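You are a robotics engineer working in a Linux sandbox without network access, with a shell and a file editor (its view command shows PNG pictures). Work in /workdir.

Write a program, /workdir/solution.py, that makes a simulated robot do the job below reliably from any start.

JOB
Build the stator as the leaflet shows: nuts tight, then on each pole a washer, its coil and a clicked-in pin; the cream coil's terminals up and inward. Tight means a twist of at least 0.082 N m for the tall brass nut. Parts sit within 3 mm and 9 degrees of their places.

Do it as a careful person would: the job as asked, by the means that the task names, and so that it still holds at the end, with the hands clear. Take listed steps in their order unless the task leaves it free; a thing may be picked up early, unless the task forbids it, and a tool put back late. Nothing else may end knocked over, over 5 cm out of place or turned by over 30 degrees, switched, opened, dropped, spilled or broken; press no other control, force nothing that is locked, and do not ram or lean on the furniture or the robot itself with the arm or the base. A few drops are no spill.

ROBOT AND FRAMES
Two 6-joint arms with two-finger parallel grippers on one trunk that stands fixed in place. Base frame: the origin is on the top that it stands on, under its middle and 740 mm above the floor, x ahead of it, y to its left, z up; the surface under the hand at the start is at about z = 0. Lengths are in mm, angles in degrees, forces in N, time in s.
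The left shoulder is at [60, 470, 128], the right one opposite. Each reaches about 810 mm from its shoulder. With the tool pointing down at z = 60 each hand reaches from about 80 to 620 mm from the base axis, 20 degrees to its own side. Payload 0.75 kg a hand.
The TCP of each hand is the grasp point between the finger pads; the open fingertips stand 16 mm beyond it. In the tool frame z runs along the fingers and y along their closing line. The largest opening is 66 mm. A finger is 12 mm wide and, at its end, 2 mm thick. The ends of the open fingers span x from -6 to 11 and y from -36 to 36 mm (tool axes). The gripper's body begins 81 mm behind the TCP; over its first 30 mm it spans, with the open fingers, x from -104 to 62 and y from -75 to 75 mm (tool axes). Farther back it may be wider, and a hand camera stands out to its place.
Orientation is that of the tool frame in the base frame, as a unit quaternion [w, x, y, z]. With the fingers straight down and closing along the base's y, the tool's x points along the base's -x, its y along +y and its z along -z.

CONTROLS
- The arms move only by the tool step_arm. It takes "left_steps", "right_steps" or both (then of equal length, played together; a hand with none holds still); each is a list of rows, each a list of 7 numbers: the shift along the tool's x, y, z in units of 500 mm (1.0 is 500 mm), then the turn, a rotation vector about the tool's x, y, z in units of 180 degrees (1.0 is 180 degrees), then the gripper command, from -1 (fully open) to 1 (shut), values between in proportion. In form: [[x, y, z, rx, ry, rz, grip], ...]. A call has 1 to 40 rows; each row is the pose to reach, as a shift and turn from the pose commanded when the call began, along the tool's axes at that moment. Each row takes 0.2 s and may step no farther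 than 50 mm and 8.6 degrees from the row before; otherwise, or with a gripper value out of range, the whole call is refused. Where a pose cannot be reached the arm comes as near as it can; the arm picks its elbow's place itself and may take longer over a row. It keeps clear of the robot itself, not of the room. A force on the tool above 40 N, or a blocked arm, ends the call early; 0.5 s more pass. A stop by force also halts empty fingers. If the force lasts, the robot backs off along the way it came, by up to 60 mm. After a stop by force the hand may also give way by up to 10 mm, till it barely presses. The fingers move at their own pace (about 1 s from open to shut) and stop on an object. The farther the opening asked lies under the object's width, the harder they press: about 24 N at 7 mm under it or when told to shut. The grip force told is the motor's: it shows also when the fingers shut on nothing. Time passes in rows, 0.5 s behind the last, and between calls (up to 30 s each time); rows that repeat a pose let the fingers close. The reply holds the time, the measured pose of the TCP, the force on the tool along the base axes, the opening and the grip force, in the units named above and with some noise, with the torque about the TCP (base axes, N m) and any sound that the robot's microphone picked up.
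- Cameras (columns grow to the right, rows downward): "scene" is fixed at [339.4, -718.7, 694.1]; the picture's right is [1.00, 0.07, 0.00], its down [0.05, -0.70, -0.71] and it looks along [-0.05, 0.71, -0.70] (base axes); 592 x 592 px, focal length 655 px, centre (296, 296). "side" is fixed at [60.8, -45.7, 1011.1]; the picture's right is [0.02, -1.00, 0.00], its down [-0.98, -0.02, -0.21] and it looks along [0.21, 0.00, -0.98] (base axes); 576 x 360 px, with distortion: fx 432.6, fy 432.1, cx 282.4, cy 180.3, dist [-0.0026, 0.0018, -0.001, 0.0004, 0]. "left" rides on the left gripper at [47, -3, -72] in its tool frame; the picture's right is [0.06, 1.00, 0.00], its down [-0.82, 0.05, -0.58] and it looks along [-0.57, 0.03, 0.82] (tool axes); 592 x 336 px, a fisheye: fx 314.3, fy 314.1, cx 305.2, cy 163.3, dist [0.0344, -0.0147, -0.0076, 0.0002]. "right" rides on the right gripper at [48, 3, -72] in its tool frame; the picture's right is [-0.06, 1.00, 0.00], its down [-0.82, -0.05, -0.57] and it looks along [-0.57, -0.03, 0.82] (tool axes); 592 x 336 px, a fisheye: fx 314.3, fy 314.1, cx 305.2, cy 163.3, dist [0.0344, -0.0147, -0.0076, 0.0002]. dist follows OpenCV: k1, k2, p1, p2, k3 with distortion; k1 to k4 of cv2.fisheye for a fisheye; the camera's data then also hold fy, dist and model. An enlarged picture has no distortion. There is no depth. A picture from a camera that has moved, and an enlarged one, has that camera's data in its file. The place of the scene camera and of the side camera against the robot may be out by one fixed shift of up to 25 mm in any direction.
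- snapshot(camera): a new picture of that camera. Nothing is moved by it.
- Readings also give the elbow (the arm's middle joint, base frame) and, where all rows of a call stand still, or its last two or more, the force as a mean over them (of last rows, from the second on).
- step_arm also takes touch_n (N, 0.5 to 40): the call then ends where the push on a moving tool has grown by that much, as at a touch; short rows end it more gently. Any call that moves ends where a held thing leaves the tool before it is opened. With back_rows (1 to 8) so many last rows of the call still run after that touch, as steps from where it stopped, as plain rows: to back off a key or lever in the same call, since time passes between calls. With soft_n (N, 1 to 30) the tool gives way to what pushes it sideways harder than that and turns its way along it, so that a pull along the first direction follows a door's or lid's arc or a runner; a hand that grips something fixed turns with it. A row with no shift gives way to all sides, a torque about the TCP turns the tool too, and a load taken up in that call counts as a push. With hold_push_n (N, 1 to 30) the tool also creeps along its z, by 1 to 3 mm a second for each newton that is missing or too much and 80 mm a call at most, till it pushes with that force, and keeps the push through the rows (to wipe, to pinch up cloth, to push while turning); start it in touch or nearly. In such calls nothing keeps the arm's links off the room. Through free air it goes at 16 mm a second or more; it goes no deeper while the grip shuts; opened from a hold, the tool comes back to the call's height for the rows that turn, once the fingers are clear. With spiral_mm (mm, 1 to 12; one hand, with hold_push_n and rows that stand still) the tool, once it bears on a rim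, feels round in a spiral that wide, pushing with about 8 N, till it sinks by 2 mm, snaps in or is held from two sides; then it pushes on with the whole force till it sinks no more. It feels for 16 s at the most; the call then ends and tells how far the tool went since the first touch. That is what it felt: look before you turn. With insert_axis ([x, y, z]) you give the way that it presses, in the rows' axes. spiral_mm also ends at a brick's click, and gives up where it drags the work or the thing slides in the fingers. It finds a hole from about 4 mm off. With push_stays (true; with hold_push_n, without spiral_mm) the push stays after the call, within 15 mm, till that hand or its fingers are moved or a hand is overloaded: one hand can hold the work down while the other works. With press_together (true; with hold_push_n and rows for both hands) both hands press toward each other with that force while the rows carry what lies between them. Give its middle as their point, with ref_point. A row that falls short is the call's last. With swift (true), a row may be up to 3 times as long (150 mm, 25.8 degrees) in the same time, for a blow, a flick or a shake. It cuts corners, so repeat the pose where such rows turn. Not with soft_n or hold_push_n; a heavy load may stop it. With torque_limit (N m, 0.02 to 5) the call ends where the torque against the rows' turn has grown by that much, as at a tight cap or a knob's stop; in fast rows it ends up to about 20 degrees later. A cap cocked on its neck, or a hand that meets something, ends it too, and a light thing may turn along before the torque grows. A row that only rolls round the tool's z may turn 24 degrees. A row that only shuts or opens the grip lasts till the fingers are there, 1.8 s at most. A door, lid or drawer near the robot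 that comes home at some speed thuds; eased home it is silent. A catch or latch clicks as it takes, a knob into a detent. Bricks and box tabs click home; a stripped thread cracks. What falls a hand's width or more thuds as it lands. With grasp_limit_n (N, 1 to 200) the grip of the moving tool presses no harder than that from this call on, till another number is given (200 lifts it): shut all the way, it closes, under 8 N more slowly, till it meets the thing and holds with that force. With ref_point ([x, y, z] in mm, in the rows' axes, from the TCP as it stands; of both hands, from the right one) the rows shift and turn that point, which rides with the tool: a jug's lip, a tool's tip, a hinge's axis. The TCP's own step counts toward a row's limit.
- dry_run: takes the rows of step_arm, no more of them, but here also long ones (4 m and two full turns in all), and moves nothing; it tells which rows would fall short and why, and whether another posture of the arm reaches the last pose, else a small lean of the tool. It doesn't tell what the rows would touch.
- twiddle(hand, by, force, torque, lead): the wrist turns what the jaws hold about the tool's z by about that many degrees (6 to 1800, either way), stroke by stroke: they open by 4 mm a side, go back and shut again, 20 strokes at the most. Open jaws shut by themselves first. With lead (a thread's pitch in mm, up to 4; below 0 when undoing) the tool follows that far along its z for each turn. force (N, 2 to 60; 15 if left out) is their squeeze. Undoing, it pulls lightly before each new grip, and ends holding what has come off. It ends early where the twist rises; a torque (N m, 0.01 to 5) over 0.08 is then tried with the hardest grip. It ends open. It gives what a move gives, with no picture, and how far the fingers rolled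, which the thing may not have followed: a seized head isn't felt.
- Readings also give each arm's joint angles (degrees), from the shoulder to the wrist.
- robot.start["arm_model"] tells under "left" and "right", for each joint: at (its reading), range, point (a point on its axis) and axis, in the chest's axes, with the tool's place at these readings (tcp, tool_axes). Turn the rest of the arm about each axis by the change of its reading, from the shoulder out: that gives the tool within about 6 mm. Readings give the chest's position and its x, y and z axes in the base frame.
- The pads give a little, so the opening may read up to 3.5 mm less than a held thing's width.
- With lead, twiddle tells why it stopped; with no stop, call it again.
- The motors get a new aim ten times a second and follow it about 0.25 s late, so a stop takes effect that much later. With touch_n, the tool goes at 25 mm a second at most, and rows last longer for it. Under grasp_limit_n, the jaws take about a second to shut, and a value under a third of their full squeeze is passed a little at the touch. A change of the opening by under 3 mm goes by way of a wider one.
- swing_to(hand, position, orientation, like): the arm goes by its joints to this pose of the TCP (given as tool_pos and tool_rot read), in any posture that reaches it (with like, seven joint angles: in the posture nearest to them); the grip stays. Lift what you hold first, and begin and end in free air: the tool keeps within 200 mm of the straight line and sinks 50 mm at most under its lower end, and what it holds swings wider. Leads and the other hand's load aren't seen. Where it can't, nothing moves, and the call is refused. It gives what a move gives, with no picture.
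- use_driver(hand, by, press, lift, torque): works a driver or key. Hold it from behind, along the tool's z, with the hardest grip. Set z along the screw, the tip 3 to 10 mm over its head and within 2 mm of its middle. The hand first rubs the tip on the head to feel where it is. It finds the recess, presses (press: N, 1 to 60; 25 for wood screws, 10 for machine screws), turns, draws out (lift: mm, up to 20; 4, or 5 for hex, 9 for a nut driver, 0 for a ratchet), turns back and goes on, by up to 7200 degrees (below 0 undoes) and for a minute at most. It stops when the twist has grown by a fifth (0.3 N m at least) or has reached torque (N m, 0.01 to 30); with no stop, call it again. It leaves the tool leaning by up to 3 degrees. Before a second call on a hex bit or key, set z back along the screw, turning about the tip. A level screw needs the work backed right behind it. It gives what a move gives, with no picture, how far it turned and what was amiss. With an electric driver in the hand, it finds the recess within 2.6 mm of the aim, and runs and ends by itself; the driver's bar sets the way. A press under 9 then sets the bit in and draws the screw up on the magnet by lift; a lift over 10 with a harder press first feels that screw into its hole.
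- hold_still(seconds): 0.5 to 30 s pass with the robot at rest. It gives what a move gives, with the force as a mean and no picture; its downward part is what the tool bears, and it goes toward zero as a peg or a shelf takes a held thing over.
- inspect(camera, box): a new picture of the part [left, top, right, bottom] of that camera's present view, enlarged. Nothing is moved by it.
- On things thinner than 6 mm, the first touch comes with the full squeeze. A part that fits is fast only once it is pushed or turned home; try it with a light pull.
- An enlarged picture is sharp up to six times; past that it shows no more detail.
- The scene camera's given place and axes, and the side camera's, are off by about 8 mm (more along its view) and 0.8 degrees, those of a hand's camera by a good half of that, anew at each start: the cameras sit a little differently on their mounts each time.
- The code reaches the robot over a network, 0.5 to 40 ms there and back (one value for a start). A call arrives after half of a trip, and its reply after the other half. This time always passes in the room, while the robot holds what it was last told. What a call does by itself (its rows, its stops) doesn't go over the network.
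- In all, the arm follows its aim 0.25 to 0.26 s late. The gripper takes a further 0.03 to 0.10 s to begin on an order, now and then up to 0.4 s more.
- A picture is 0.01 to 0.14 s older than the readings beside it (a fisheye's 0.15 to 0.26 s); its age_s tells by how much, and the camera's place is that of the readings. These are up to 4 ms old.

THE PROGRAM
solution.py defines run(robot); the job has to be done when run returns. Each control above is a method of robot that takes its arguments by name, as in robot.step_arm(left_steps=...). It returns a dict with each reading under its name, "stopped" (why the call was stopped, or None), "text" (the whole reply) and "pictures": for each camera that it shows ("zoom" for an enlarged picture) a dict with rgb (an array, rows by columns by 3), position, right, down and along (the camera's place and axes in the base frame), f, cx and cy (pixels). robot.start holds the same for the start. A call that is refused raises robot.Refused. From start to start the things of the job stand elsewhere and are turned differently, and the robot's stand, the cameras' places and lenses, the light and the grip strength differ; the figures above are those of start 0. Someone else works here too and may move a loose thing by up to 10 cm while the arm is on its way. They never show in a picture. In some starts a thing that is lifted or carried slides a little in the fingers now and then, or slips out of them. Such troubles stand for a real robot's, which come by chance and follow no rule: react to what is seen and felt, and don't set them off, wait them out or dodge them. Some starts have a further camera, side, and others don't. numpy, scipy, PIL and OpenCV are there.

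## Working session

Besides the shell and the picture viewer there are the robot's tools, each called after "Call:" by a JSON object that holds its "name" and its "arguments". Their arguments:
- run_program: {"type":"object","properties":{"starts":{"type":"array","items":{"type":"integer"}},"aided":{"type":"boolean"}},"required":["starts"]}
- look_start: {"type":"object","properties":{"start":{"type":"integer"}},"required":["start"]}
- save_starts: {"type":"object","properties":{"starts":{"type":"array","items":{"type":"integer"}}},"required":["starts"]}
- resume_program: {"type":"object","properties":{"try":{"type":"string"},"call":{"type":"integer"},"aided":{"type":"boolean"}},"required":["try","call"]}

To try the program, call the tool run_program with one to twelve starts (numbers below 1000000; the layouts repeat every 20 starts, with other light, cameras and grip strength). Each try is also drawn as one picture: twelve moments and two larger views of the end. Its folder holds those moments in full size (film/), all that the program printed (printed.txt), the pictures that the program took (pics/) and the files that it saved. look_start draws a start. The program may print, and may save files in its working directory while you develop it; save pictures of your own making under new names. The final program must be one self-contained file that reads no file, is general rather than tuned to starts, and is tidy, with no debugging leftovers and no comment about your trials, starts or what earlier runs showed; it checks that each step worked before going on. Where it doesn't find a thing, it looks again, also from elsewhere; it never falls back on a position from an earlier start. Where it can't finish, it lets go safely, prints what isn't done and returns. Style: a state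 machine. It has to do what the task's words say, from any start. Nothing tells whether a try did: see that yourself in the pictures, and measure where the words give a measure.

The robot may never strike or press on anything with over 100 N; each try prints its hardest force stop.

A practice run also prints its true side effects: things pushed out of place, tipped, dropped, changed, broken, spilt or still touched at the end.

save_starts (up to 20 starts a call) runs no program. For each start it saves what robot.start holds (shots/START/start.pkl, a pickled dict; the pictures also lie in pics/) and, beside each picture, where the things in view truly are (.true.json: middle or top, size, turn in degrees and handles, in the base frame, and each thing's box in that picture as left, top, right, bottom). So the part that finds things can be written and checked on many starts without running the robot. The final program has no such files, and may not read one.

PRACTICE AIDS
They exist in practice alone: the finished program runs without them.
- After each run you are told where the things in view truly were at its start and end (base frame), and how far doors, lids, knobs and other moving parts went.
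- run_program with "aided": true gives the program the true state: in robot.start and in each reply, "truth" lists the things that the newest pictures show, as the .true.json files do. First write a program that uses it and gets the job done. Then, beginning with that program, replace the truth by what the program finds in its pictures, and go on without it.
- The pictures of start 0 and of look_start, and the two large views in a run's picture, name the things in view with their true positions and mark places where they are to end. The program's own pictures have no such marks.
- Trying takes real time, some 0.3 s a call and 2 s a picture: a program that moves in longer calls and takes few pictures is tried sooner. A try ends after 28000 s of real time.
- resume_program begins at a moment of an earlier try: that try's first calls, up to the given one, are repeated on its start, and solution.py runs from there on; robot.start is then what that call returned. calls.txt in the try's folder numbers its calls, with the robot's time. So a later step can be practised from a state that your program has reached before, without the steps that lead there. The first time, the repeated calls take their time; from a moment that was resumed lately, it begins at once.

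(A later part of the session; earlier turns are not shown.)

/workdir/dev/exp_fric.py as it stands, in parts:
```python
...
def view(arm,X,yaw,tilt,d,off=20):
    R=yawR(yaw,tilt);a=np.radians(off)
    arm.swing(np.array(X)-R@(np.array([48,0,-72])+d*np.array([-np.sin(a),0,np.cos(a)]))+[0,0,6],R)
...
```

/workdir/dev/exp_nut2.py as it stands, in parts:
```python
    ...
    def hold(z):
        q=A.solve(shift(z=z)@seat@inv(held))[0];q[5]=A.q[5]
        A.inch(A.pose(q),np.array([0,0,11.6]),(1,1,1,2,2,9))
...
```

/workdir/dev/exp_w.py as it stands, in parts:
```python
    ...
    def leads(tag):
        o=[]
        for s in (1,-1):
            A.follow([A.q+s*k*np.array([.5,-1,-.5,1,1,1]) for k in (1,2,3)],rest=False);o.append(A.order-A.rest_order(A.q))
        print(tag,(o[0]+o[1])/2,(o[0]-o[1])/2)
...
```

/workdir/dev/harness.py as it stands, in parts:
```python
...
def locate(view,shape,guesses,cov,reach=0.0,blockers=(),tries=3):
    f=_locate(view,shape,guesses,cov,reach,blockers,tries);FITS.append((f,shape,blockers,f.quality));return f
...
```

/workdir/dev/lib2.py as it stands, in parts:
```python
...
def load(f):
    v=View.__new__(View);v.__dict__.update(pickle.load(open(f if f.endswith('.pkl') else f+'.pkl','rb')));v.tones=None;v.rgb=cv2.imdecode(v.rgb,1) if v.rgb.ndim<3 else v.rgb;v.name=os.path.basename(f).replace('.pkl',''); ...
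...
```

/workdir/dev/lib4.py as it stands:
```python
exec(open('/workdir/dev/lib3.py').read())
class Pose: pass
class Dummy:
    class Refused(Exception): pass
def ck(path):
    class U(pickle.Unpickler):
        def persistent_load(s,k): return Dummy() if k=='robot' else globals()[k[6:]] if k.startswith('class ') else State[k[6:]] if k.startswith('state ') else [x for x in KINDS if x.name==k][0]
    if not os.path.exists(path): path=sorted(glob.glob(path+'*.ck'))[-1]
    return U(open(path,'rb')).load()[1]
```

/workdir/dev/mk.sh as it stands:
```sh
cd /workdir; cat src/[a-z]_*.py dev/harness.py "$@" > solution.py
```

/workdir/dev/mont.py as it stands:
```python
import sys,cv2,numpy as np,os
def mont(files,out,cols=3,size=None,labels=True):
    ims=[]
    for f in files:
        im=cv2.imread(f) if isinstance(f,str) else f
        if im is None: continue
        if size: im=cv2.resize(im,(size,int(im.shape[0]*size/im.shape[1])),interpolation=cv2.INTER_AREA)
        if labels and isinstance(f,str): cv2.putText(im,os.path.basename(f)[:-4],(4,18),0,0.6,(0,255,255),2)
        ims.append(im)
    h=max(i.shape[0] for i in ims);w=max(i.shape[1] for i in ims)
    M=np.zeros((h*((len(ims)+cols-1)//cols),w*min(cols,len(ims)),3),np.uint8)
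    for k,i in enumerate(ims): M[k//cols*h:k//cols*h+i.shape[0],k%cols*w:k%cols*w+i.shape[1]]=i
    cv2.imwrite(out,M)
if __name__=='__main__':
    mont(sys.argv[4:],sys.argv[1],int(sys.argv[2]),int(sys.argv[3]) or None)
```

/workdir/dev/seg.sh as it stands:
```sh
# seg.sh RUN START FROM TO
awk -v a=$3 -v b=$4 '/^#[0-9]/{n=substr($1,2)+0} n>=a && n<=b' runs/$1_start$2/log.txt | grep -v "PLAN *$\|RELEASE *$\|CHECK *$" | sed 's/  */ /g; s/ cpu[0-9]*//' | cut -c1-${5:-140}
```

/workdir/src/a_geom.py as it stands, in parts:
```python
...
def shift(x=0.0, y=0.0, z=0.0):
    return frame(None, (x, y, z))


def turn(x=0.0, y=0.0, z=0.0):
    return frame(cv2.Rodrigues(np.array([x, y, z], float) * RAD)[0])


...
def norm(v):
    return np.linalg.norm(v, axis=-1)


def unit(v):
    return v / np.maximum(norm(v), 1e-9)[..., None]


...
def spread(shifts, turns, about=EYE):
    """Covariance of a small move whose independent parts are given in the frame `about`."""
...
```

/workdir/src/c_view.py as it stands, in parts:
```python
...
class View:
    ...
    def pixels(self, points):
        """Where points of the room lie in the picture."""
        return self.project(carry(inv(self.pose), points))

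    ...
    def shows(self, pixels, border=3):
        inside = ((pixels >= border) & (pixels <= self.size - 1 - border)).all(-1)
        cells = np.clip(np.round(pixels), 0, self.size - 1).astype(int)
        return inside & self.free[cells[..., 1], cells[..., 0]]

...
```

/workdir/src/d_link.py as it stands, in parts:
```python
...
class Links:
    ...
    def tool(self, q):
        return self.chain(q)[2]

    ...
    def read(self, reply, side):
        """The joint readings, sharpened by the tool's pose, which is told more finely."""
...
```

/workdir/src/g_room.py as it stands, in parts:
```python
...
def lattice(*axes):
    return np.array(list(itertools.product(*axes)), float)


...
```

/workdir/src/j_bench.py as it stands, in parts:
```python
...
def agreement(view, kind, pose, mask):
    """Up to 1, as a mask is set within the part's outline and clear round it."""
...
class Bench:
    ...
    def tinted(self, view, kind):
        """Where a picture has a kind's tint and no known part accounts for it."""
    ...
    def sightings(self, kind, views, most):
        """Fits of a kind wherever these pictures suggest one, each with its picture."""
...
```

```bash
cd /workdir; : > dev/opt.py; sh dev/mk.sh; cat > dev/w7.py <<'E'
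exec(open('/workdir/dev/lib4.py').read())
np.set_printoptions(precision=1,suppress=True,linewidth=200)
def case(d,c,v,verbose=True):
    j=ck(f'runs/{d}/c{c:04d}');view=load(f'runs/{d}/v{v:04d}.pkl');t=j.task;tool=view.pose@inv(j.arm.mount)
    pose,about=tool@t.held,inv(t.held)@shift(*PAD)
    out=[]
    for cov in (spread(.25,.4,about),spread((.5,.3,.5),(.8,1.5,.8),about),spread((1,.5,1),(1.5,4,1.5),about)):
        f=locate(view,t.part.kind.shape,[pose],cov);out.append('q%.2f %s'%(f.quality,gap(inv(t.held),inv(f.pose)@tool)[[0,2,4]]))
    print(d,v,t.part.kind.name,*out)
if __name__=='__main__':
  for d,c,v in [('032_start22',756,758),('032_start28',854,856),('032_start27',748,750),('032_start21',964,966),('032_start27',476,478),('032_start26',560,562),('032_start28',562,564),('032_start25',250,252),('032_start22',722,724),('032_start31',702,704)]:
    f=[int(os.path.basename(x)[1:5]) for x in glob.glob(f'runs/{d}/c*.ck')];c=max(x for x in f if x<v);case(d,c,v)
E
python3 dev/w7.py
```

```text
032_start22 758 green coil q0.18 [ 0.  -0.  -0.1] q0.30 [ 0.1 -0.1 -3.4] q0.41 [-4.6 -0.2  8.9]
032_start28 856 green coil q0.75 [-0.  -0.  -0.1] q0.74 [-0.  -0.  -0.1] q0.75 [ 0.7 -1.2 -0.7]
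032_start27 750 green coil q0.76 [-0.  0. -0.] q0.77 [-0.  0. -0.] q0.75 [ 0.7 -1.2 -0.6]
032_start21 966 green coil q0.79 [-0.1  0.2  0. ] q0.80 [-0.2  0.3  0.1] q0.83 [ 0.8 -1.4 -0.8]
032_start27 478 washer q0.87 [-0.1  0.   0.2] q0.94 [-0.4  0.5  0.4] q0.98 [-0.8  1.1  0.7]
032_start26 562 washer q0.89 [-0.   0.1 -0. ] q0.96 [-0.3  0.5  0.2] q0.97 [-0.6  0.9  0.4]
032_start28 564 washer q0.72 [ 0.   0.1 -0.2] q0.83 [-0.1  0.3 -0.1] q0.85 [-0.5  0.9  0.2]
032_start25 252 nut q0.19 [ 0.5  0.3 -0. ] q0.19 [ 0.6  0.3 -0.3] q0.95 [-1.1 -2.2 -0.1]
032_start22 724 copper coil q0.53 [0.2 0.  0.1] q0.72 [-0.8  0.4  2.9] q0.72 [-0.8  0.4  3. ]
032_start31 704 cream coil q0.68 [ 0.1  0.  -0.3] q0.74 [ 0.6 -0.3 -2.6] q0.73 [ 0.7 -0.3 -2.7]
```

```bash
cd /workdir; cat > dev/w8.py <<'E'
exec(open('/workdir/dev/lib4.py').read())
np.set_printoptions(precision=1,suppress=True,linewidth=200)
d='032_start22';j=ck(f'runs/{d}/c0756');view=load(f'runs/{d}/v0758.pkl');t=j.task;tool=view.pose@inv(j.arm.mount);about=inv(t.held)@shift(*PAD)
print(gap(EYE,t.held),t.hold.width)
R=[]
for a,x,z in lattice(range(-30,31,10),(-8,-4,0,4,8),(-4,0,4,8)):
    g=tool@shift(*PAD)@turn(y=a)@shift(x,0,z)@shift(*-PAD)@t.held
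    f=locate(view,GREEN.shape,[g],spread((2,.6,2),(3,7,3),about));R.append((f.quality,a,x,z,gap(inv(t.held),inv(f.pose)@tool),gap(t.held,inv(tool)@f.pose),(inv(tool)@f.pose)[:3,3]-t.held[:3,3]))
for r in sorted(R,key=lambda r:-r[0])[:6]: print('%.2f'%r[0],*r[1:])
E
python3 dev/w8.py; sed -n '/^75[0-9] /p' runs/032_start22/trace.txt | cut -c1-150
```

```text
[ -0.5   0.   12.3 179.6  -0.  -11.8] 37.0
0.79 20.0 0.0 8.0 [ 0.4 -0.6 -9.4  0.  -4.9  0.8] [ 0.2 -0.6 -9.5  0.1 -4.9  0.8] [1.5 0.6 9.4]
0.79 -10.0 4.0 4.0 [ 0.3 -0.6 -9.4 -0.  -4.8  0.8] [ 0.3 -0.6 -9.5  0.1 -4.8  0.8] [1.5 0.6 9.4]
0.79 10.0 4.0 8.0 [ 0.4 -0.6 -9.4  0.  -4.9  0.8] [ 0.3 -0.6 -9.5  0.1 -4.9  0.8] [1.5 0.6 9.4]
0.79 0.0 4.0 4.0 [ 0.3 -0.6 -9.4 -0.  -4.9  0.8] [ 0.3 -0.6 -9.5  0.1 -4.9  0.8] [1.5 0.6 9.4]
0.79 10.0 4.0 4.0 [ 0.3 -0.6 -9.4  0.  -4.9  0.8] [ 0.3 -0.6 -9.5  0.1 -4.9  0.8] [1.5 0.6 9.3]
0.79 10.0 0.0 0.0 [ 0.3 -0.6 -9.3  0.  -4.8  0.8] [ 0.3 -0.6 -9.5  0.1 -4.8  0.8] [1.5 0.6 9.3]
750 1209.2 step_arm l 18 [223.   87.4  61.1] F [-0.6  1.8 -2.1] M 0.01 w 66.0 g 0.0 J6 58.5  
752 1211.2 step_arm l 2 [222.9  87.2  61.2] F [ 1.1 -1.1  0.2] M -0.01 w 47.0 g 0.0 J6 58.6  
753 1213.5 step_arm l 8 [223.3  89.6  27.1] F [0.2 0.  0. ] M -0.04 w 47.0 g 0.2 J6 61.8  
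754 1214.2 step_arm l 1 [223.   89.3  27.1] F [ 0.5 -1.  -0.4] M -0.01 w 47.0 g 0.1 J6 61.8  
755 1215.4 step_arm l 2 [223.   89.1  27.1] F [-0.3 -0.4  0.1] M -0.01 w 36.4 g 32.6 J6 61.8  
756 1217.7 step_arm l 9 [222.2  88.1  61. ] F [ 0.1 -2.6  0.1] M 0.04 w 36.3 g 33.1 J6 61.0  
757 1224.3 step_arm l 30 [361.4   1.   95.9] F [-0.3 -0.1 -0.4] M -0.04 w 36.3 g 33.2 J6 -89.5  
759 1228.9 step_arm l 17 [382.5  12.7 106.6] F [-1.4  1.4 -0.7] M 0.06 w 36.3 g 32.5 J6 -106.1  
```

```bash
cd /workdir; grep "discover green" runs/032_start22/log.txt; sh dev/seg.sh 032 22 825 870 | grep -v settle; sh dev/seg.sh 032 22 925 948 | grep -v settle; sh dev/seg.sh 032 22 650 748 | grep  "FETCH\|slide\|load"
```

```text
   discover green coil [55] (192,24,15|1.0 q0.76) (230,89,15|1.0 q0.75) 
#826 t1325 CARRY green coil left (231,90) seat36 lean8 try1 miss7
#826 t1325 SET_DOWN 
 load v829 q0.57 n285/2 [-5.27 -0.71 2.61 -0.12 15.89 -0.2 ] w 36.3
#843 t1355 FETCH green coil left (192,24) seat36 lean7 try2 miss0
 examine v845 q0.96 n344/1 [ 0.4 -1.3 -0.32 -0.35 -0.22 -0.14] z 14.2
#851 t1375 CARRY green coil left (193,24) seat36 lean7 try2 miss0
 load v853 q0.84 n265/1 [ 0.09 -0.51 0.25 -0.14 0.18 0.16] w 36.3
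#853 t1380 ENTER 
 load v855 q0.83 n265/1 [ 0.09 -0.04 -0.21 -0.29 -0.2 -0.02] w 36.3
 base q0.73 n324/1 [ 0.16 -3. 0.87 0.36 -0.52 -1.91]
 slide_on 30.2 -> 15.7 [15.66 0.54 -0.1 0.16 -0.01 -0.04] F [-0.2 -0.2 -4.1]
#861 t1391 PUSH 
 slide_on 15.7 -> -1.0 [-1.01 1.03 -0.35 0.09 -0.29 0.06] F [ 1.1 -0.5 -0.3]
 base q0.81 n435/1 [-0.68 -2.84 0.4 0.44 -0.4 -1.92]
 onseat v870 q0.76 n275/1 True [-0.31 0.42 -0.31 0.76 -1.18 0.37 0.35 -0.24] done
#870 t1402 FETCH green coil right (150,-42) seat-36 lean45 try1 miss0
 examine v874 q0.68 n338/4 [-1.37 0.89 -4.06 -0.07 -0.51 -0.67] z 8.1
#928 t1500 CARRY green coil right (151,-38) seat-36 lean46 try1 miss5
#928 t1500 ENTER 
 load v930 q0.65 n279/1 [ 0.01 -0.01 -0.02 0. 0.01 -0.02] w 36.4
 base q0.39 n78/4 (0.66/55) (0.64/55) (0.50/49) [0. 0. 0. 0. 0. 0.]
 slide_on 30.6 -> 18.0 [18.04 -0.83 -1.61 -0.38 0.05 -0.05] F [ 2.8 -1. 0.6]
#935 t1509 PUSH 
 slide_on 18.0 -> -0.0 [-0.03 -0.5 -1.73 -0.11 0.07 -0.33] F [-0.6 -2.7 -0.4]
 base q0.80 n324/1 [ 0.39 -1.81 -0.6 -0.05 -0.2 -1.98]
 onseat v945 q0.82 n219/1 True [ 1.18 1.73 1.18 0.42 -0.77 0.31 0.32 1.7 ] 
#945 t1522 FETCH green coil right (337,-67) seat-36 lean0 try2 miss0
 base q0.97 n97/1 [-0.06 -1.39 -0.56 0. -0.1 -1.95]
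 onseat v948 q0.72 n199/1 True [-0.74 1.78 -0.74 0.3 -1.13 -0.86 -0.49 1.72] done
#948 t1530 FETCH pin right (103,-232) seat-108 lean14 try1 miss0
 examine v950 q0.86 n278/1 [-0.4 -2.6 0.33 0.08 1.13 -0.08] z 11.5
#650 t1044 FETCH copper coil left (386,282) seat108 lean8 try1 miss0
 load v662 q0.86 n341/1 [-0.9 -0.45 0.21 0.14 -0.21 0.37] w 36.3
 load v664 q0.88 n338/1 [-0.13 -0.1 0.25 0.29 -0.05 0.03] w 36.3
 slide_on 31.8 -> 31.7 [31.67 0.25 -3.02 0.32 -2.15 0.2 ] F [-10. 23.5 0.4]
 load v674 q0.81 n333/1 [-0.55 -0.04 0.4 -0.27 1.76 -0.11] w 36.3
 slide_on 29.2 -> 16.3 [16.31 0.76 -0.88 -0.03 -0.23 0.1 ] F [-1.1 2.9 -0.3]
 slide_on 16.3 -> -1.0 [-0.97 0.75 -0.53 0.18 -0.14 0.07] F [-1.6 3.5 -1.8]
#698 t1119 FETCH copper coil right (272,158) seat-108 lean29 try1 miss0
 load v713 q0.75 n329/1 [-0.32 0.06 -1.31 0.07 -1.05 -0.64] w 36.3
 load v715 q0.67 n326/1 [-0.05 -0.39 0.12 -0.53 -0.12 -0.31] w 36.3
 slide_on 31.8 -> 31.3 [31.25 -0.4 -8.15 -0.4 -1.69 0.23] F [ -8.6 -19.2 0. ]
 load v724 q0.72 n327/1 [-0.78 -0.05 0.43 -0.19 2.99 -0.07] w 36.3
 slide_on 31.6 -> 16.6 [16.62 -0.18 -1.04 -0.04 -0.12 -0.24] F [-1.1 -1.8 -1.2]
 slide_on 16.6 -> -0.9 [-0.94 -0.38 -1.18 -0.15 -0.22 -0.34] F [-0.6 -2.2 2.4]
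#748 t1196 FETCH green coil left (230,89) seat36 lean7 try1 miss0
```

```bash
cd /workdir; sh dev/seg.sh 032 24 476 580 | grep -v "base"; sh dev/seg.sh 032 24 680 700 | grep -v "base\|settle" | head
```

```text
#476 t765 FETCH washer right (141,-234) seat180 lean7 try1 miss0
 examine v478 q0.95 n145/1 [-2.78 -1.19 1.34 -0.07 -0.1 -0.03] z 19.5
 settle True 5 [ 0.78 0.06 -0.43 0.06 0.15 0.37]
#488 t786 CARRY washer right (140,-231) seat180 lean7 try1 miss0
 load v490 q0.97 n170/1 [ 0.21 -0.06 0.22 -0.11 -0.32 -0.2 ] w 33.8
#490 t790 ENTER 
 load v492 q0.91 n169/1 [-0.07 0.04 0.1 0. 0.02 0.01] w 33.8
 settle True 11 [-0.13 0.47 0.01 -0.63 1.02 0.08]
 slide_on 33.8 -> 33.9 [33.85 -5.9 0.15 -0.51 -1.19 0.03] F [-9. -4.6 0.7]
#507 t815 CARRY washer right (140,-231) seat180 lean7 try1 miss1
#507 t815 ENTER 
 load v509 q0.96 n168/1 [-0.12 0.04 0.15 0.12 0.12 -0.06] w 33.8
 settle True 4 [ 1.01 -0.87 -0.42 0.22 0.24 -0.04]
 slide_on 30.1 -> 22.5 [22.53 -1.05 0.17 0.19 0.1 -0.15] F [-1.9 -5. -0.4]
#515 t827 PUSH 
 slide_on 22.5 -> 7.3 [ 7.33 -0.98 0.57 -0.07 0.05 -0.27] F [-2.4 -3.3 1.2]
 onseat v522 q0.89 n159/1 True [ 7.5 0.37 7.5 -0.97 -0.69 0.04 -0.21 0.3 ] 
#522 t835 FETCH washer right (308,-51) seat180 lean15 try2 miss0
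 onseat v524 q0.92 n161/1 True [ 7.53 0.58 7.53 -0.97 -0.69 0.02 -0.5 0.3 ] 
 settle True 0 [ 0.19 -0.61 -0.63 0.11 0.13 0.14]
#528 t844 PUSH 
 slide_on 4.9 -> 1.8 [ 1.82 -0.75 -0.94 0.25 -0.67 -0.4 ] F [-6.3 -5.1 8.8]
 onseat v535 q0.42 n150/1 False False 
 onseat v537 q0.34 n77/1 False False 
 onseat v539 q0.90 n136/1 True [ 6.94 17.85 6.94 -0.1 -0.52 0.33 0.02 17.85] 
#539 t860 FETCH washer right (309,-52) seat180 lean30 try3 miss0
 onseat v541 q0.90 n149/1 True [ 7.1 17.49 7.1 -0.17 -0.78 0.1 -0.71 17.48] 
 settle False 12 [ 2.4 -1.41 3.53 -0.47 -0.18 -0.32]
 TROUBLE Stuck('the fingers did not get round the washer')
#555 t887 RECOVER washer right (308,-51) seat180 lean29 try3 miss0
#557 t890 FETCH washer right (308,-51) seat180 lean14 try4 miss0
 onseat v561 q0.44 n67/1 False False 
 onseat v562 q0.35 n74/1 False False 
 onseat v564 q0.43 n145/1 False False 
 onseat v566 q0.53 n155/1 True [ 0.21 1.53 0.21 -0.87 -0.92 -0.12 -1.53 -0.05] done
#566 t905 FETCH washer right (151,-204) seat-36 lean7 try1 miss0
 examine v568 q0.94 n145/1 [-4.5 -2.77 1.1 -0.12 -0.3 -0.43] z 19.4
 settle True 6 [ 0.16 0.88 -0.43 -0.03 -1.11 -0.2 ]
#580 t930 CARRY washer right (150,-198) seat-36 lean7 try1 miss0
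 load v582 q0.95 n168/1 [ 0.55 0.05 -0.38 0.34 -0.83 0.05] w 33.8
 onseat v686 q0.92 n133/1 True [ 0.12 0.39 0.12 0.77 -0.89 0.05 -0.2 -0.33] done
#686 t1087 SEARCH 
 discover washer [688] (134,-256,18|1.0 q0.89) 
#688 t1090 FETCH washer right (134,-256) seat36 lean7 try4 miss0
 examine v690 q0.92 n144/1 [1.64 0.45 1.06 0.48 0.17 0.34] z 19.5
```

```bash
cd /workdir; python3 dev/mont.py /tmp/m.png 4 400 runs/032_start24/v0{524,535,537,539,541,561,564,566}.jpg; sed -n '/^5\(2[3-9]\|3[0-4]\) /p' runs/032_start24/trace.txt | cut -c1-130; sh dev/seg.sh 032 24 600 660 | grep -v "base\|settle"
```

```text
523 837.9 step_arm r 6 [301.3 -43.6  96.5] F [-0.6 -1.  -0.2] M 0.0 w 65.8 g 0.1 J6 71.8  
525 839.9 step_arm r 2 [301.9 -43.2  98.7] F [-0.4 -0.6 -0.9] M 0.06 w 44.8 g 0.0 J6 71.8  
526 842.0 step_arm r 8 [301.8 -43.6  62.5] F [-2.1 -3.1 -0.7] M 0.03 w 44.8 g 0.0 J6 73.1  
527 842.9 step_arm r 1 [302.6 -41.6  65. ] F [-0.2 -2.7 -0.5] M 0.03 w 44.8 g 0.0 J6 73.1  
528 844.3 step_arm r 2 [305.4 -44.5  64.7] F [ 1.5 -2.9  4.3] M -0.04 w 32.8 g 33.4 J6 73.2  
529 845.8 step_arm r 5 [308.5 -44.3  64.7] F [-6.3 -5.1  8.8] M -0.22 w 32.8 g 33.3 J6 73.0  
530 847.0 step_arm r 3 [308.5 -44.5  64.8] F [-7.  -4.  -1.2] M -0.04 w 32.8 g 33.3 J6 73.0  
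531 847.7 step_arm r 1 [308.5 -44.5  64.7] F [-1.4 -2.   2.1] M -0.05 w 32.8 g 33.2 J6 73.0  
532 849.8 step_arm r 2 [308.6 -43.6  65.2] F [-2.4 -1.2 -0.8] M -0.01 w 39.5 g 0.0 J6 72.7  
533 851.9 step_arm r 8 [309.7 -41.3 102.5] F [2.1 2.8 0. ] M -0.04 w 39.5 g 0.1 J6 71.3  
534 853.5 step_arm r 2 [309.7 -41.1 103.2] F [-0.7 -1.4 -0.9] M 0.01 w 66.0 g 0.1 J6 71.2  
 onseat v605 q0.96 n157/1 True [10.45 0.24 10.45 0.97 -0.64 0.03 -0.23 0.07] 
#605 t966 FETCH washer right (376,-74) seat-36 lean7 try2 miss0
 onseat v607 q0.93 n136/1 True [10.47 0.36 10.47 0.97 -0.64 0.08 -0.34 0.12] 
#614 t979 PUSH 
 slide_on 10.6 -> 0.4 [ 0.39 0.72 1.05 0.11 -0.24 -0.09] F [-1. -4.4 -3.3]
 onseat v622 q0.96 n145/1 True [ 0.41 0.89 0.41 0.96 -0.68 0.02 -0.43 0.79] done
#622 t989 FETCH washer right (166,-142) seat108 lean6 try1 miss0
 examine v624 q0.97 n142/1 [ 8.95 0.33 0.67 -0.06 -0.42 0.1 ] z 19.0
#632 t1007 CARRY washer right (169,-134) seat108 lean7 try1 miss0
 load v634 q0.99 n170/1 [ 0.11 -0.03 0.19 0. -0.44 0.22] w 33.8
#634 t1010 ENTER 
 load v636 q0.72 n168/1 [-0.1 -0.01 0.18 0.01 0.18 -0. ] w 33.8
 slide_on 33.0 -> 33.0 [33. 3.05 2.42 -0.41 -1.32 0.55] F [-0.1 9.4 -1.8]
#647 t1030 CARRY washer right (169,-134) seat108 lean7 try1 miss1
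#647 t1030 ENTER 
 load v649 q0.66 n110/2 [-0. -0. -0.04 -0.02 -0.02 0.01] w 33.8
 slide_on 31.1 -> 24.1 [24.13 -1.02 -0.99 -0. -0.05 0.04] F [2.2 3.4 0.3]
```

View /tmp/m.png

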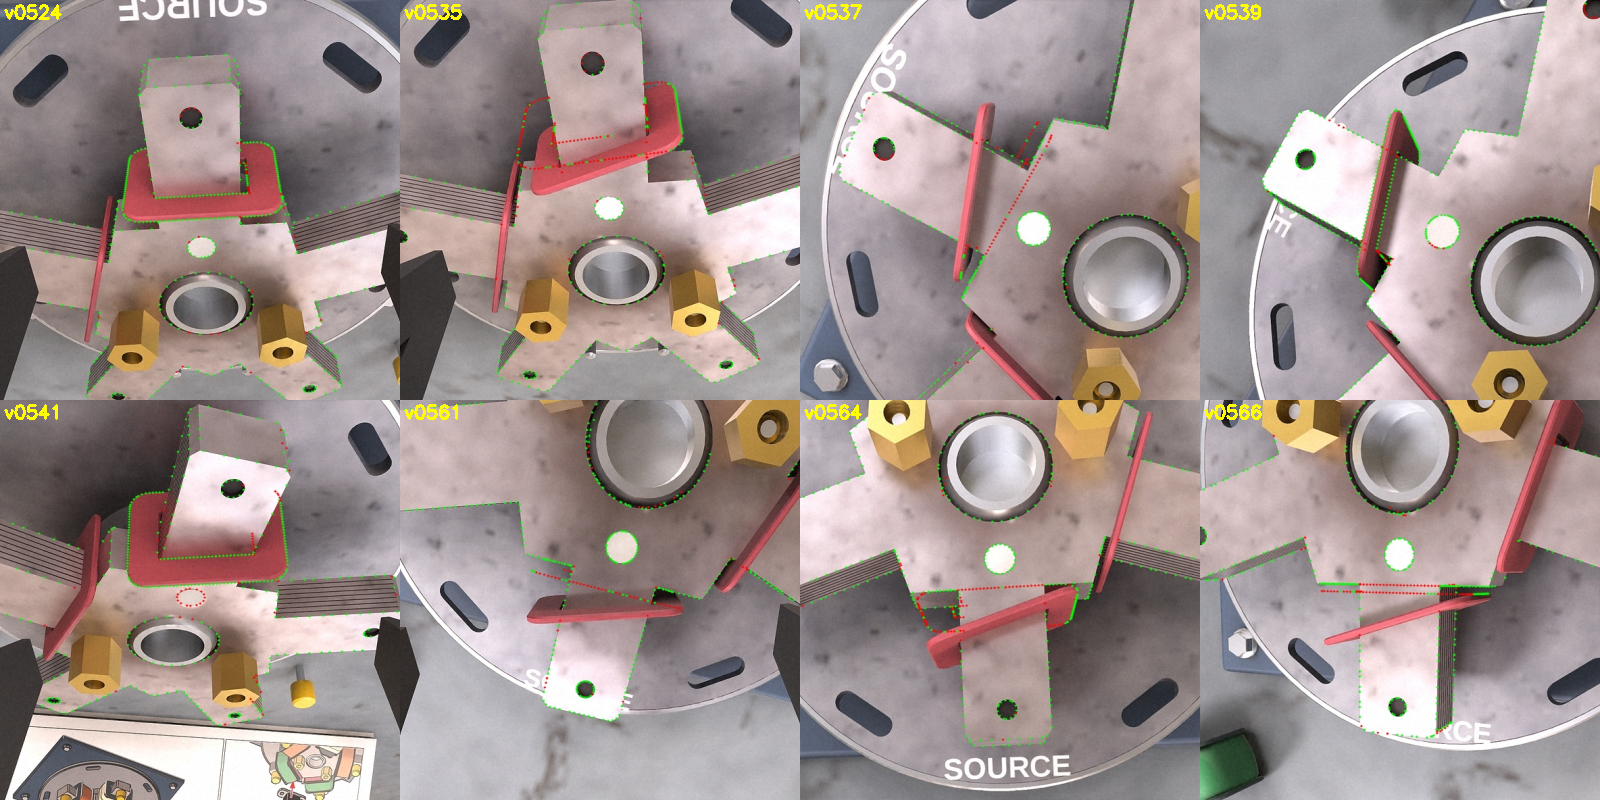

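```bash
cd /workdir; cat > dev/rx.py <<'E'
exec(open('/workdir/dev/lib4.py').read())
import re
np.set_printoptions(precision=2,suppress=True,linewidth=200)
for d in sorted(glob.glob(f'runs/{sys.argv[1]}_start*')):
    T=[re.match(r'(\d+) \S+ (\S+) (.) (\d+) \[(.*?)\].* w (\S+) g (\S+)',l) for l in open(d+'/trace.txt')];T=[t for t in T if t]
    o={'r':[],'l':[]}
    for a,b in zip(T,T[1:]):
        if b[2]=='step_arm' and b[4]=='1' and a[3]==b[3] and float(a[7])<3 and float(a[6])>15: o[b[3]].append(np.array(b[5].split(),float)-np.array(a[5].split(),float))
    j=ck(sorted(glob.glob(d+'/c*.ck'))[-1])
    for s,arm in zip('rl',j.arms):
        n=norm(np.array(o[s]))
        if len(n)>3: print(d[-2:],s,len(n),'med %.1f max %.1f'%(np.median(n),n.max()),'mid',arm.leads.mean(0),'half',(np.diff(arm.leads,axis=0)[0]/2))
E
python3 dev/rx.py 032
```

```text
20 r 17 med 0.2 max 1.0 mid [-0.    0.13 -0.01  0.1   0.11 -0.02] half [ 0.1   1.01  0.47  0.13 -0.01  0.17]
21 r 31 med 0.2 max 1.0 mid [0.04 0.1  0.19 0.02 0.03 0.04] half [0.2  1.19 0.36 0.12 0.06 0.08]
21 l 7 med 0.3 max 5.8 mid [-0.06 -0.19  0.2   0.3   0.08 -0.15] half [0.19 1.28 0.62 0.15 0.13 0.19]
22 r 24 med 0.2 max 0.9 mid [ 0.07  0.01  0.09  0.04 -0.19  0.06] half [0.18 1.24 0.34 0.1  0.09 0.12]
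22 l 7 med 0.2 max 0.8 mid [-0.06  0.26  0.03  0.29  0.07 -0.13] half [0.21 1.21 0.49 0.11 0.22 0.2 ]
23 r 28 med 0.2 max 1.2 mid [ 0.03  0.02  0.24  0.05 -0.07 -0.01] half [0.18 1.42 0.28 0.1  0.03 0.1 ]
23 l 4 med 0.3 max 0.6 mid [ 0.04 -0.01  0.    0.03  0.13  0.03] half [0.18 1.35 0.45 0.16 0.04 0.11]
24 r 24 med 0.5 max 3.3 mid [-0.11  0.19 -0.33  0.08 -0.03 -0.  ] half [ 0.13  1.29  0.57  0.15 -0.04  0.1 ]
24 l 5 med 0.3 max 0.5 mid [ 0.05 -0.1  -0.18  0.16  0.21 -0.01] half [0.27 1.25 0.63 0.14 0.03 0.07]
25 r 7 med 0.6 max 0.9 mid [ 0.1   0.04  0.12  0.11  0.02 -0.06] half [ 0.23  1.16  0.33  0.05  0.05 -0.04]
25 l 29 med 0.6 max 1.9 mid [-0.1   0.08 -0.    0.15  0.22 -0.04] half [ 0.23  1.33  0.4   0.03 -0.    0.12]
26 r 20 med 0.2 max 1.1 mid [-0.04 -0.2   0.16  0.06 -0.11 -0.04] half [0.26 1.26 0.39 0.2  0.27 0.11]
26 l 13 med 0.3 max 1.2 mid [ 0.21  0.07  0.06 -0.01  0.25  0.12] half [0.17 1.38 0.51 0.13 0.28 0.16]
27 r 31 med 0.2 max 1.3 mid [ 0.05  0.15 -0.13 -0.09  0.19  0.16] half [ 0.13  1.23  0.32 -0.02  0.06  0.09]
28 r 35 med 0.3 max 1.1 mid [ 0.01 -0.1   0.17 -0.03  0.01  0.06] half [0.18 1.17 0.65 0.15 0.14 0.12]
29 r 7 med 0.3 max 2.4 mid [-0.02  0.22 -0.11  0.21  0.15  0.3 ] half [0.2  1.25 0.82 0.13 0.18 0.17]
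29 l 27 med 0.4 max 1.9 mid [ 0.08  0.06  0.01  0.07 -0.08  0.08] half [ 0.29  1.28  0.46 -0.01  0.03  0.11]
31 r 26 med 0.2 max 1.3 mid [-0.02  0.27  0.08  0.03  0.04  0.02] half [0.19 1.13 0.61 0.11 0.13 0.12]
31 l 5 med 0.3 max 1.0 mid [ 0.06  0.13 -0.04  0.    0.03 -0.05] half [0.23 1.11 0.49 0.15 0.12 0.17]
33 r 17 med 0.3 max 1.9 mid [ 0.21  0.08  0.49  0.06 -0.19  0.01] half [0.16 1.39 0.58 0.07 0.11 0.13]
33 l 13 med 0.4 max 0.8 mid [ 0.08  0.07 -0.03  0.09 -0.01  0.06] half [0.23 1.18 0.42 0.07 0.2  0.1 ]
```

```bash
cd /workdir; sh dev/seg.sh 032 25 685 980 200 | grep -v "base\|settle\|MISSING" | head -70; sh dev/seg.sh 032 25 50 60 | tail -8
```

```text
#685 t1067 FETCH copper coil left (162,202) seat-108 lean7 try1 miss0
 examine v687 q0.92 n427/1 [ 0.31 -1.24 0.11 0.26 -0.87 0.57] z 15.0
#695 t1084 CARRY copper coil left (162,201) seat-108 lean8 try1 miss0
 #696 stopped in row 14 (left hand): the held thing left the tool; the commanded pose is now the measured one ['heard: thud', 'stopped in row 14 (left hand): the held thing left the tool; the commande
 TROUBLE Stuck('the left arm was stopped: stopped in row 14 (left hand): the held thing left the tool; the commanded pose is now the measured one')
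#696 t1087 RECOVER copper coil left (162,201) seat-108 lean8 try1 miss0
#696 t1087 SEARCH 
 discover copper coil [723] (378,-107,28|1.0 q0.68) 
#723 t1146 FETCH copper coil right (378,-107) seat-108 lean2 try2 miss0
 examine v725 q0.34 n339/4 None None
#725 t1151 SEARCH 
#804 t1333 SEARCH 
 discover copper coil [820] (328,505,15|1.0 q0.53) 
#820 t1356 FETCH copper coil left (328,505) seat-108 lean1 try3 miss0
 examine v822 q0.35 n397/4 None None
#822 t1364 SEARCH 
 discover copper coil [854] (378,-143,28|1.0 q0.53) 
#854 t1423 FETCH copper coil right (378,-143) seat-108 lean3 try4 miss0
 examine v856 q0.30 n331/4 None None
#856 t1428 SEARCH 
 discover copper coil [931] (160,213,9|0.0 q0.53) 
#931 t1588 FETCH copper coil left (160,213) seat-108 lean45 try5 miss0 stage(150,73)
 examine v933 q0.85 n312/1 [ 1.07 -0.51 -0.86 -0.21 0.83 -0.03] z 10.4
#942 t1611 SET_DOWN 
 load v944 q0.93 n343/1 [-0.27 0.09 -0.45 0.32 0.51 -0.03] w 36.2
#949 t1625 FETCH copper coil right (150,73) seat-108 lean8 try6 miss0
 examine v953 q0.94 n423/1 [-2.22 0.41 -0.48 0.39 -0.01 0.35] z 14.5
#959 t1646 CARRY copper coil right (151,74) seat-108 lean7 try6 miss0
 load v961 q0.84 n347/1 [-0.2 -0.36 -0.16 -0.43 -0.13 -0.07] w 36.2
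#961 t1650 ENTER 
 load v963 q0.84 n346/1 [-0. 0.35 0.03 0.36 -0.06 0.22] w 36.2
 slide_on 30.4 -> 16.5 [16.5 -0.45 0.23 0.12 -0.02 0.08] F [-2.6 -4.7 -6. ]
#969 t1662 PUSH 
 slide_on 16.5 -> -0.5 [-0.5 -0.21 0.46 0.01 -0.07 0.16] F [-1.2 -1.3 -3.5]
 onseat v978 q0.87 n352/1 True [ 0.38 0.37 0.38 -0.15 -1.26 -0.28 0.34 0.14] done
#978 t1672 FETCH green coil left (166,-1) seat36 lean6 try1 miss0
 examine v983 q0.90 n342/1 [-2.32 3.74 0.03 0.21 0.82 0.89] z 14.8
#55 t118 SEARCH 
 discover copper coil [58] (295,177,15|1.0 q0.81) 
#58 t155 FETCH core left (431,253) seat0 lean15 try1 miss0
 examine v60 q0.94 n700/5 [ 0.28 1.27 -0.19 0.13 -0.31 0.22] z 6.2
 settle True 0 [ 0.63 0.65 0.37 -0.03 -0.26 0.03]
 settle True 1 [-0.76 0.52 -0.58 0.05 -0.21 0.05]
 load v68 q0.90 n700/1 [ 0.59 0.03 -0.12 0.03 0.2 0.07] w 60.8
```

```bash
cd /workdir; ls runs/032_start25/v0{69,70}*.jpg; grep -c MISSING runs/032_start25/log.txt; sed -n '/^69[5-9] /p' runs/032_start25/trace.txt | cut -c1-100; python3 dev/mont.py /tmp/m.png 4 400 $(ls runs/032_start25/v0{69[89],70}*.jpg | head -4) runs/032_start25/v0{723,820,931,933}.jpg
```

```text
runs/032_start25/v0699.jpg
runs/032_start25/v0701.jpg
runs/032_start25/v0703.jpg
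runs/032_start25/v0705.jpg
runs/032_start25/v0709.jpg
99
695 1084.0 step_arm l 9 [162.8 199.1  63.4] F [-0.3  0.8 -1.3] M 0.02 w 36.2 g 32.9 J6 27.8  
696 1087.1 step_arm l 17 [295.9  -2.4 103.5] F [ 3.6 -6.6  0.4] M -0.01 w 0.0 g 22.9 J6 -38.0  ['hea
697 1087.9 swing_to l 0 [295.1  -1.7 105.1] F [-2.   3.7 -0.9] M 0.03 w 0.0 g 23.2 J6 -37.7  
698 1090.4 step_arm l 10 [314.9  45.8 219. ] F [-1.7  3.  -2.3] M -0.06 w 66.0 g 0.0 J6 -62.1  
```

View /tmp/m.png

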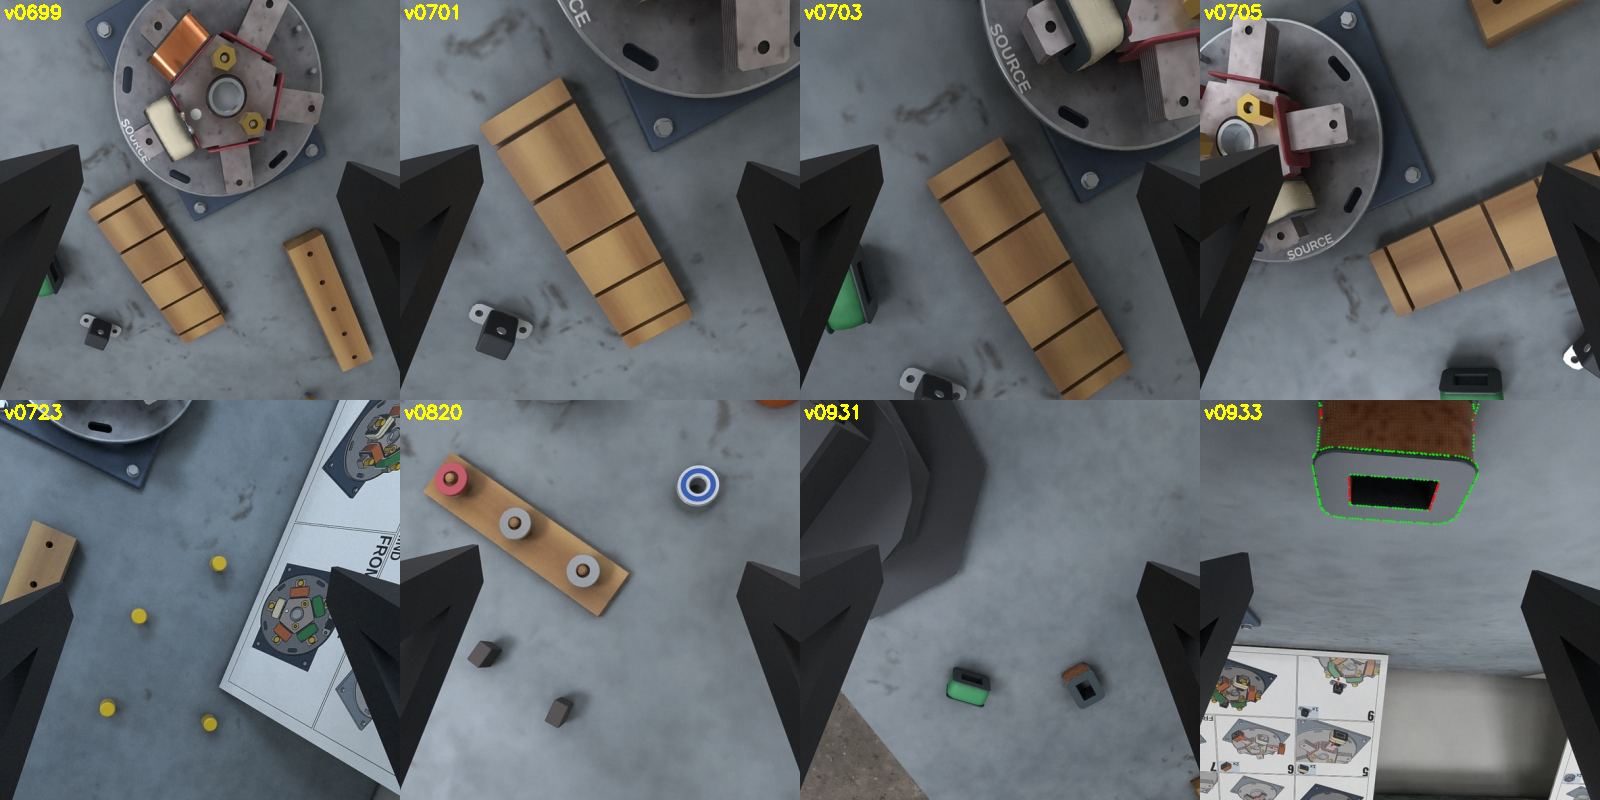

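```bash
cd /workdir; cat > dev/w9.py <<'E'
exec(open('/workdir/dev/lib4.py').read())
np.set_printoptions(precision=1,suppress=True,linewidth=200)
d=sys.argv[1];c=int(sys.argv[2]);last=int(sys.argv[3]);P=np.array(eval(sys.argv[4]));j=ck(f'runs/{d}/c{c:04d}_search.ck');B=j.bench;K=j.missing[0];n=0;tiles=[]
for f in sorted(glob.glob(f'runs/{d}/v*.pkl')):
    no=int(f[-8:-4])
    if not c<no<=last: continue
    v=load(f)
    px=v.pixels(P[None])
    if not v.shows(px,15)[0]: continue
    ray=unit(v.pose[:3,3]-P);m=B.tinted(v,K);t=time.time()
    S=[(f_,agreement(v,K,f_.pose,m)) for f_,_ in B.sightings(K,[v],26)]
    near=[('q%.2f a%.2f'%(f_.quality,a),f_.pose[:3,3]) for f_,a in S if norm(f_.pose[:2,3]-P[:2])<25]
    print(no,'slant %.0f dist %.0f'%(np.arccos(ray[2])/RAD,norm(v.pose[:3,3]-P)),len(S),near,'others',['%.2f'%(f_.quality*a) for f_,a in S if norm(f_.pose[:2,3]-P[:2])>=25 and f_.quality*a>.3],'%.1fs'%(time.time()-t))
    x,y=px[0].astype(int);im=np.pad(np.hstack([v.rgb[:,:,::-1]]),((60,60),(60,60),(0,0)));mm=np.pad(m*255,60)
    tiles.append(np.vstack([im[y:y+120,x:x+120],np.dstack([mm[y:y+120,x:x+120]]*3)]))
cv2.imwrite('/tmp/m.png',np.hstack(tiles[:14]))
E
python3 dev/w9.py 032_start25 696 931 "[160,213,9]"
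```

```text
716 slant 29 dist 353 5 [('q0.65 a0.64', array([161.7, 214.1,   9.2]))] others [] 3.8s
718 slant 12 dist 191 0 [] others [] 0.0s
746 slant 28 dist 352 3 [('q0.66 a0.63', array([161.3, 213.4,   9.1]))] others [] 1.6s
748 slant 12 dist 190 0 [] others [] 0.0s
764 slant 4 dist 310 0 [] others [] 0.0s
772 slant 19 dist 336 0 [] others [] 0.0s
786 slant 31 dist 357 2 [('q0.44 a0.56', array([165.7, 209.9,   9.6]))] others [] 1.0s
798 slant 27 dist 347 1 [('q0.71 a0.53', array([161.5, 211.6,   9.7]))] others [] 0.4s
804 slant 36 dist 381 1 [('q0.50 a0.66', array([163.1, 216.5,   9.2]))] others [] 0.4s
806 slant 16 dist 291 0 [] others [] 0.0s
808 slant 13 dist 229 0 [] others [] 0.0s
810 slant 30 dist 233 1 [('q0.69 a0.62', array([160.3, 212.9,   9.7]))] others [] 0.6s
812 slant 13 dist 317 0 [] others [] 0.0s
814 slant 20 dist 331 0 [] others [] 0.0s
816 slant 21 dist 336 0 [] others [] 0.0s
836 slant 20 dist 332 0 [] others [] 0.0s
838 slant 21 dist 336 1 [] others [] 0.6s
844 slant 20 dist 330 0 [] others [] 0.0s
887 slant 28 dist 353 1 [('q0.67 a0.64', array([161.4, 214.1,   9.2]))] others [] 0.5s
889 slant 11 dist 189 0 [] others [] 0.0s
897 slant 15 dist 327 1 [] others [] 0.9s
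903 slant 10 dist 315 0 [] others [] 0.0s
917 slant 31 dist 358 2 [('q0.43 a0.56', array([166. , 209.7,   9.7]))] others [] 1.1s
925 slant 23 dist 340 1 [('q0.74 a0.47', array([161.4, 212.9,   9.5]))] others [] 0.5s
931 slant 35 dist 376 1 [('q0.77 a0.68', array([159.5, 213.5,   9.4]))] others [] 0.5s
```

View /tmp/m.png

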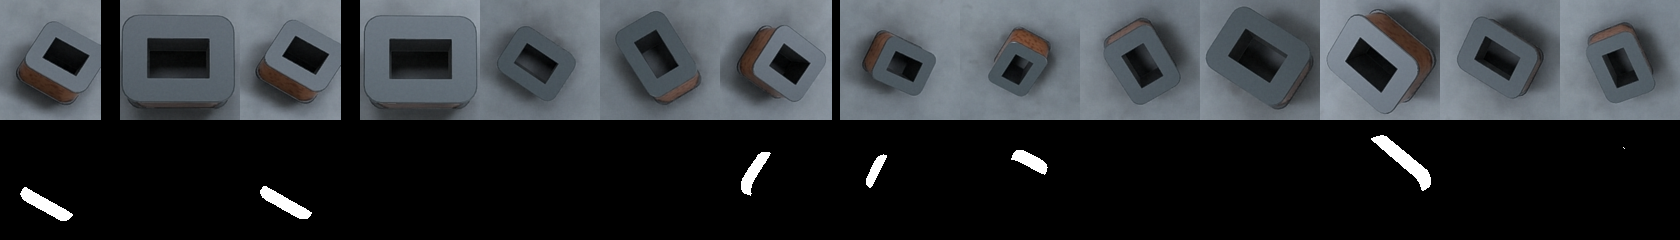

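```bash
cd /workdir; sh dev/seg.sh 032 31 717 800 | grep -v "base"; sed -n '/^7\(2[89]\|3[01]\|7[89]\|8[01]\) /p' runs/032_start31/trace.txt | cut -c1-100; echo; sh dev/seg.sh 032 28 992 1125 | grep "FETCH\|examine\|discover\|SEARCH"; grep "discover pin" runs/032_start28/log.txt | head -1;  sh dev/seg.sh 032 28 330 356 | grep -v base
```

```text
#717 t1133 FETCH copper coil left (291,122) seat108 lean7 try1 miss0
 examine v721 q0.92 n421/1 [ 1.06 -0.81 0.13 -0.13 0.06 -0.08] z 15.1
 settle True 3 [ 0.85 -0.57 0.35 -0.18 -0.91 -0.03]
#729 t1157 CARRY copper coil left (292,123) seat108 lean7 try1 miss0
 #730 stopped in row 10 (left hand): the held thing left the tool; the commanded pose is now the measured one ['stopped in row 10 (left hand
 TROUBLE Stuck('the left arm was stopped: stopped in row 10 (left hand): the held thing left the tool; the commanded pose is now the measure
#730 t1160 RECOVER copper coil left (292,123) seat108 lean7 try1 miss0
#732 t1163 SEARCH 
 discover copper coil [735] (298,122,15|1.0 q0.67) 
#735 t1166 FETCH copper coil left (298,122) seat108 lean15 try2 miss0
 examine v738 q0.94 n420/1 [ 0.56 0.95 -0.37 0.44 0.2 -0.01] z 14.8
 settle True 1 [ 0.51 0.2 0.69 0.42 0.09 -0.3 ]
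#744 t1184 CARRY copper coil left (299,122) seat108 lean16 try2 miss0
 load v746 q0.81 n322/1 [ 0.38 0.01 -0.07 -0.61 0.22 0.09] w 36.3
#746 t1191 ENTER 
 load v748 q0.85 n321/1 [-0.04 -0.01 0.08 0.13 0. 0.05] w 36.3
 settle True 3 [ 0.95 -0.56 -0.09 0.14 -1.2 0.22]
 slide_on 27.1 -> 16.5 [16.46 -0.82 -0.84 -0.29 -0.08 -0.27] F [0.6 0.4 0.1]
#753 t1201 PUSH 
 slide_on 16.5 -> -0.6 [-0.61 -0.79 -0.95 -0.1 -0.31 -0. ] F [0. 1. 0.1]
 onseat v762 q0.87 n332/1 True [-0.42 0.48 -0.42 -0.71 -1.37 -0.09 0.47 0.08] done
#762 t1212 FETCH copper coil right (220,94) seat-108 lean17 try1 miss0
 examine v766 q0.93 n420/1 [ 1.14 -0.22 -0.55 0.06 -1.51 -0.93] z 14.4
 settle False 12 [ 1.56 -2.44 2.36 -0.53 -0.33 -0.14]
 TROUBLE Stuck('the fingers did not get round the copper coil')
#781 t1245 RECOVER copper coil right (219,95) seat-108 lean15 try1 miss0
#783 t1248 FETCH copper coil right (219,95) seat-108 lean30 try2 miss0
 examine v786 q0.74 n383/1 [ 0.02 0.11 0.23 0.13 -0.28 -0.07] z 14.6
 settle True 8 [-0.85 -0.18 -0.02 0.31 0.25 0.01]
#799 t1271 CARRY copper coil right (219,94) seat-108 lean30 try2 miss0
 load v801 q0.78 n324/1 [ 0.26 0.04 -1.17 0.22 0.83 0.35] w 36.3
728 1155.0 step_arm l 2 [294.5 120.7  26.9] F [0.1 0.7 0.2] M -0.05 w 36.3 g 24.7 J6 -35.3  
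729 1157.3 step_arm l 9 [295.6 120.5  62. ] F [ 1.6 -1.9 -1.4] M -0.01 w 36.3 g 24.5 J6 -35.5  
730 1159.7 step_arm l 11 [276.5  26.4  87.6] F [ 2.2 -4.8 -0.4] M 0.02 w 0.0 g 19.8 J6 -8.0  ['stopp
731 1161.2 step_arm l 2 [276.8  26.9  87.7] F [ 0.7 -0.2 -1.2] M 0.02 w 41.6 g 0.2 J6 -8.4  
778 1241.0 step_arm r 4 [220.   92.4  27.3] F [-0.4 -4.3 -1.1] M 0.01 w 47.0 g 0.1 J6 76.5  
779 1242.4 step_arm r 4 [219.2  93.3  27.7] F [1.1 2.3 0. ] M 0.02 w 47.0 g 0.0 J6 77.0  
780 1243.7 step_arm r 4 [219.5  91.8  25.1] F [ 0.2 -5.5 -0.6] M 0.03 w 47.0 g 0.2 J6 76.9  
781 1245.0 step_arm r 4 [219.5  94.4  29. ] F [ 1.1  5.8 -0.1] M 0.0 w 47.0 g 0.1 J6 76.9  

#992 t1553 FETCH pin right (374,-478) seat-108 lean15 try1 miss0
 examine v995 q0.35 n268/4 None None
#995 t1563 SEARCH 
 discover pin [997] (365,-482,6|0.0 q0.59) 
#997 t1566 FETCH pin right (483,-307) seat-108 lean14 try2 miss0
 examine v999 q0.87 n283/1 [-0.1 0.27 -0.14 0.27 0.55 -0.51] z 11.1
#1028 t1622 FETCH pin right (488,-392) seat108 lean14 try2 miss0
 examine v1030 q0.87 n282/1 [-0.47 -0.51 -0.36 -0.39 1.12 -0.36] z 10.9
#1056 t1681 FETCH pin right (461,-248) seat-36 lean14 try1 miss0
 examine v1060 q0.89 n280/1 [-2.13 -0.27 -0.31 -0.79 1.36 -6.14] z 11.0
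#1087 t1736 FETCH pin right (248,-252) seat36 lean7 try1 miss0
 examine v1089 q0.05 n278/4 None None
#1089 t1749 SEARCH 
 discover pin [1091] (257,-186,6|-0.0 q0.57) 
#1091 t1753 FETCH pin right (365,-482) seat180 lean29 try2 miss0
 examine v1093 q0.83 n299/1 [-0.24 0.07 0.1 2.26 -1.14 0.3 ] z 5.6
#1124 t1812 FETCH pin right (257,-186) seat36 lean22 try2 miss0 stage(170,7)
 examine v1126 q0.69 n262/4 [ 0.51 0.19 0.68 4.28 -0.96 0.13] z 5.4
   discover pin [55] (488,-392,11|1.0 q0.74) (483,-307,11|1.0 q0.68) (461,-248,11|1.0 q0.67) (249,-250,11|1.0 q0.65) (374,-478,11|1.0 q0.62) 
 onseat v334 q0.99 n253/1 True [ 0.35 0.16 -0.03 -0.15 0.35 0.11 0.13 7.93] done
#334 t541 FETCH nut right (484,-156) seat-72 lean8 try1 miss0
 examine v336 q0.98 n291/1 [-0.43 -0.17 0.11 -0.62 0.85 3.21] z 6.1
 settle False 12 [-0.57 -0.8 -3.44 -0.46 -0.05 1.21]
 TROUBLE Stuck('the fingers did not get round the nut')
#350 t565 RECOVER nut right (484,-156) seat-72 lean8 try1 miss0
#352 t568 FETCH nut right (484,-156) seat-72 lean0 try2 miss0
 examine v356 q0.94 n253/1 [-0.38 0.55 -0.16 0.02 0.05 0.71] z 6.0
 settle True 1 [-0.31 0.02 0.7 -0.38 -0.17 -0.15]
```

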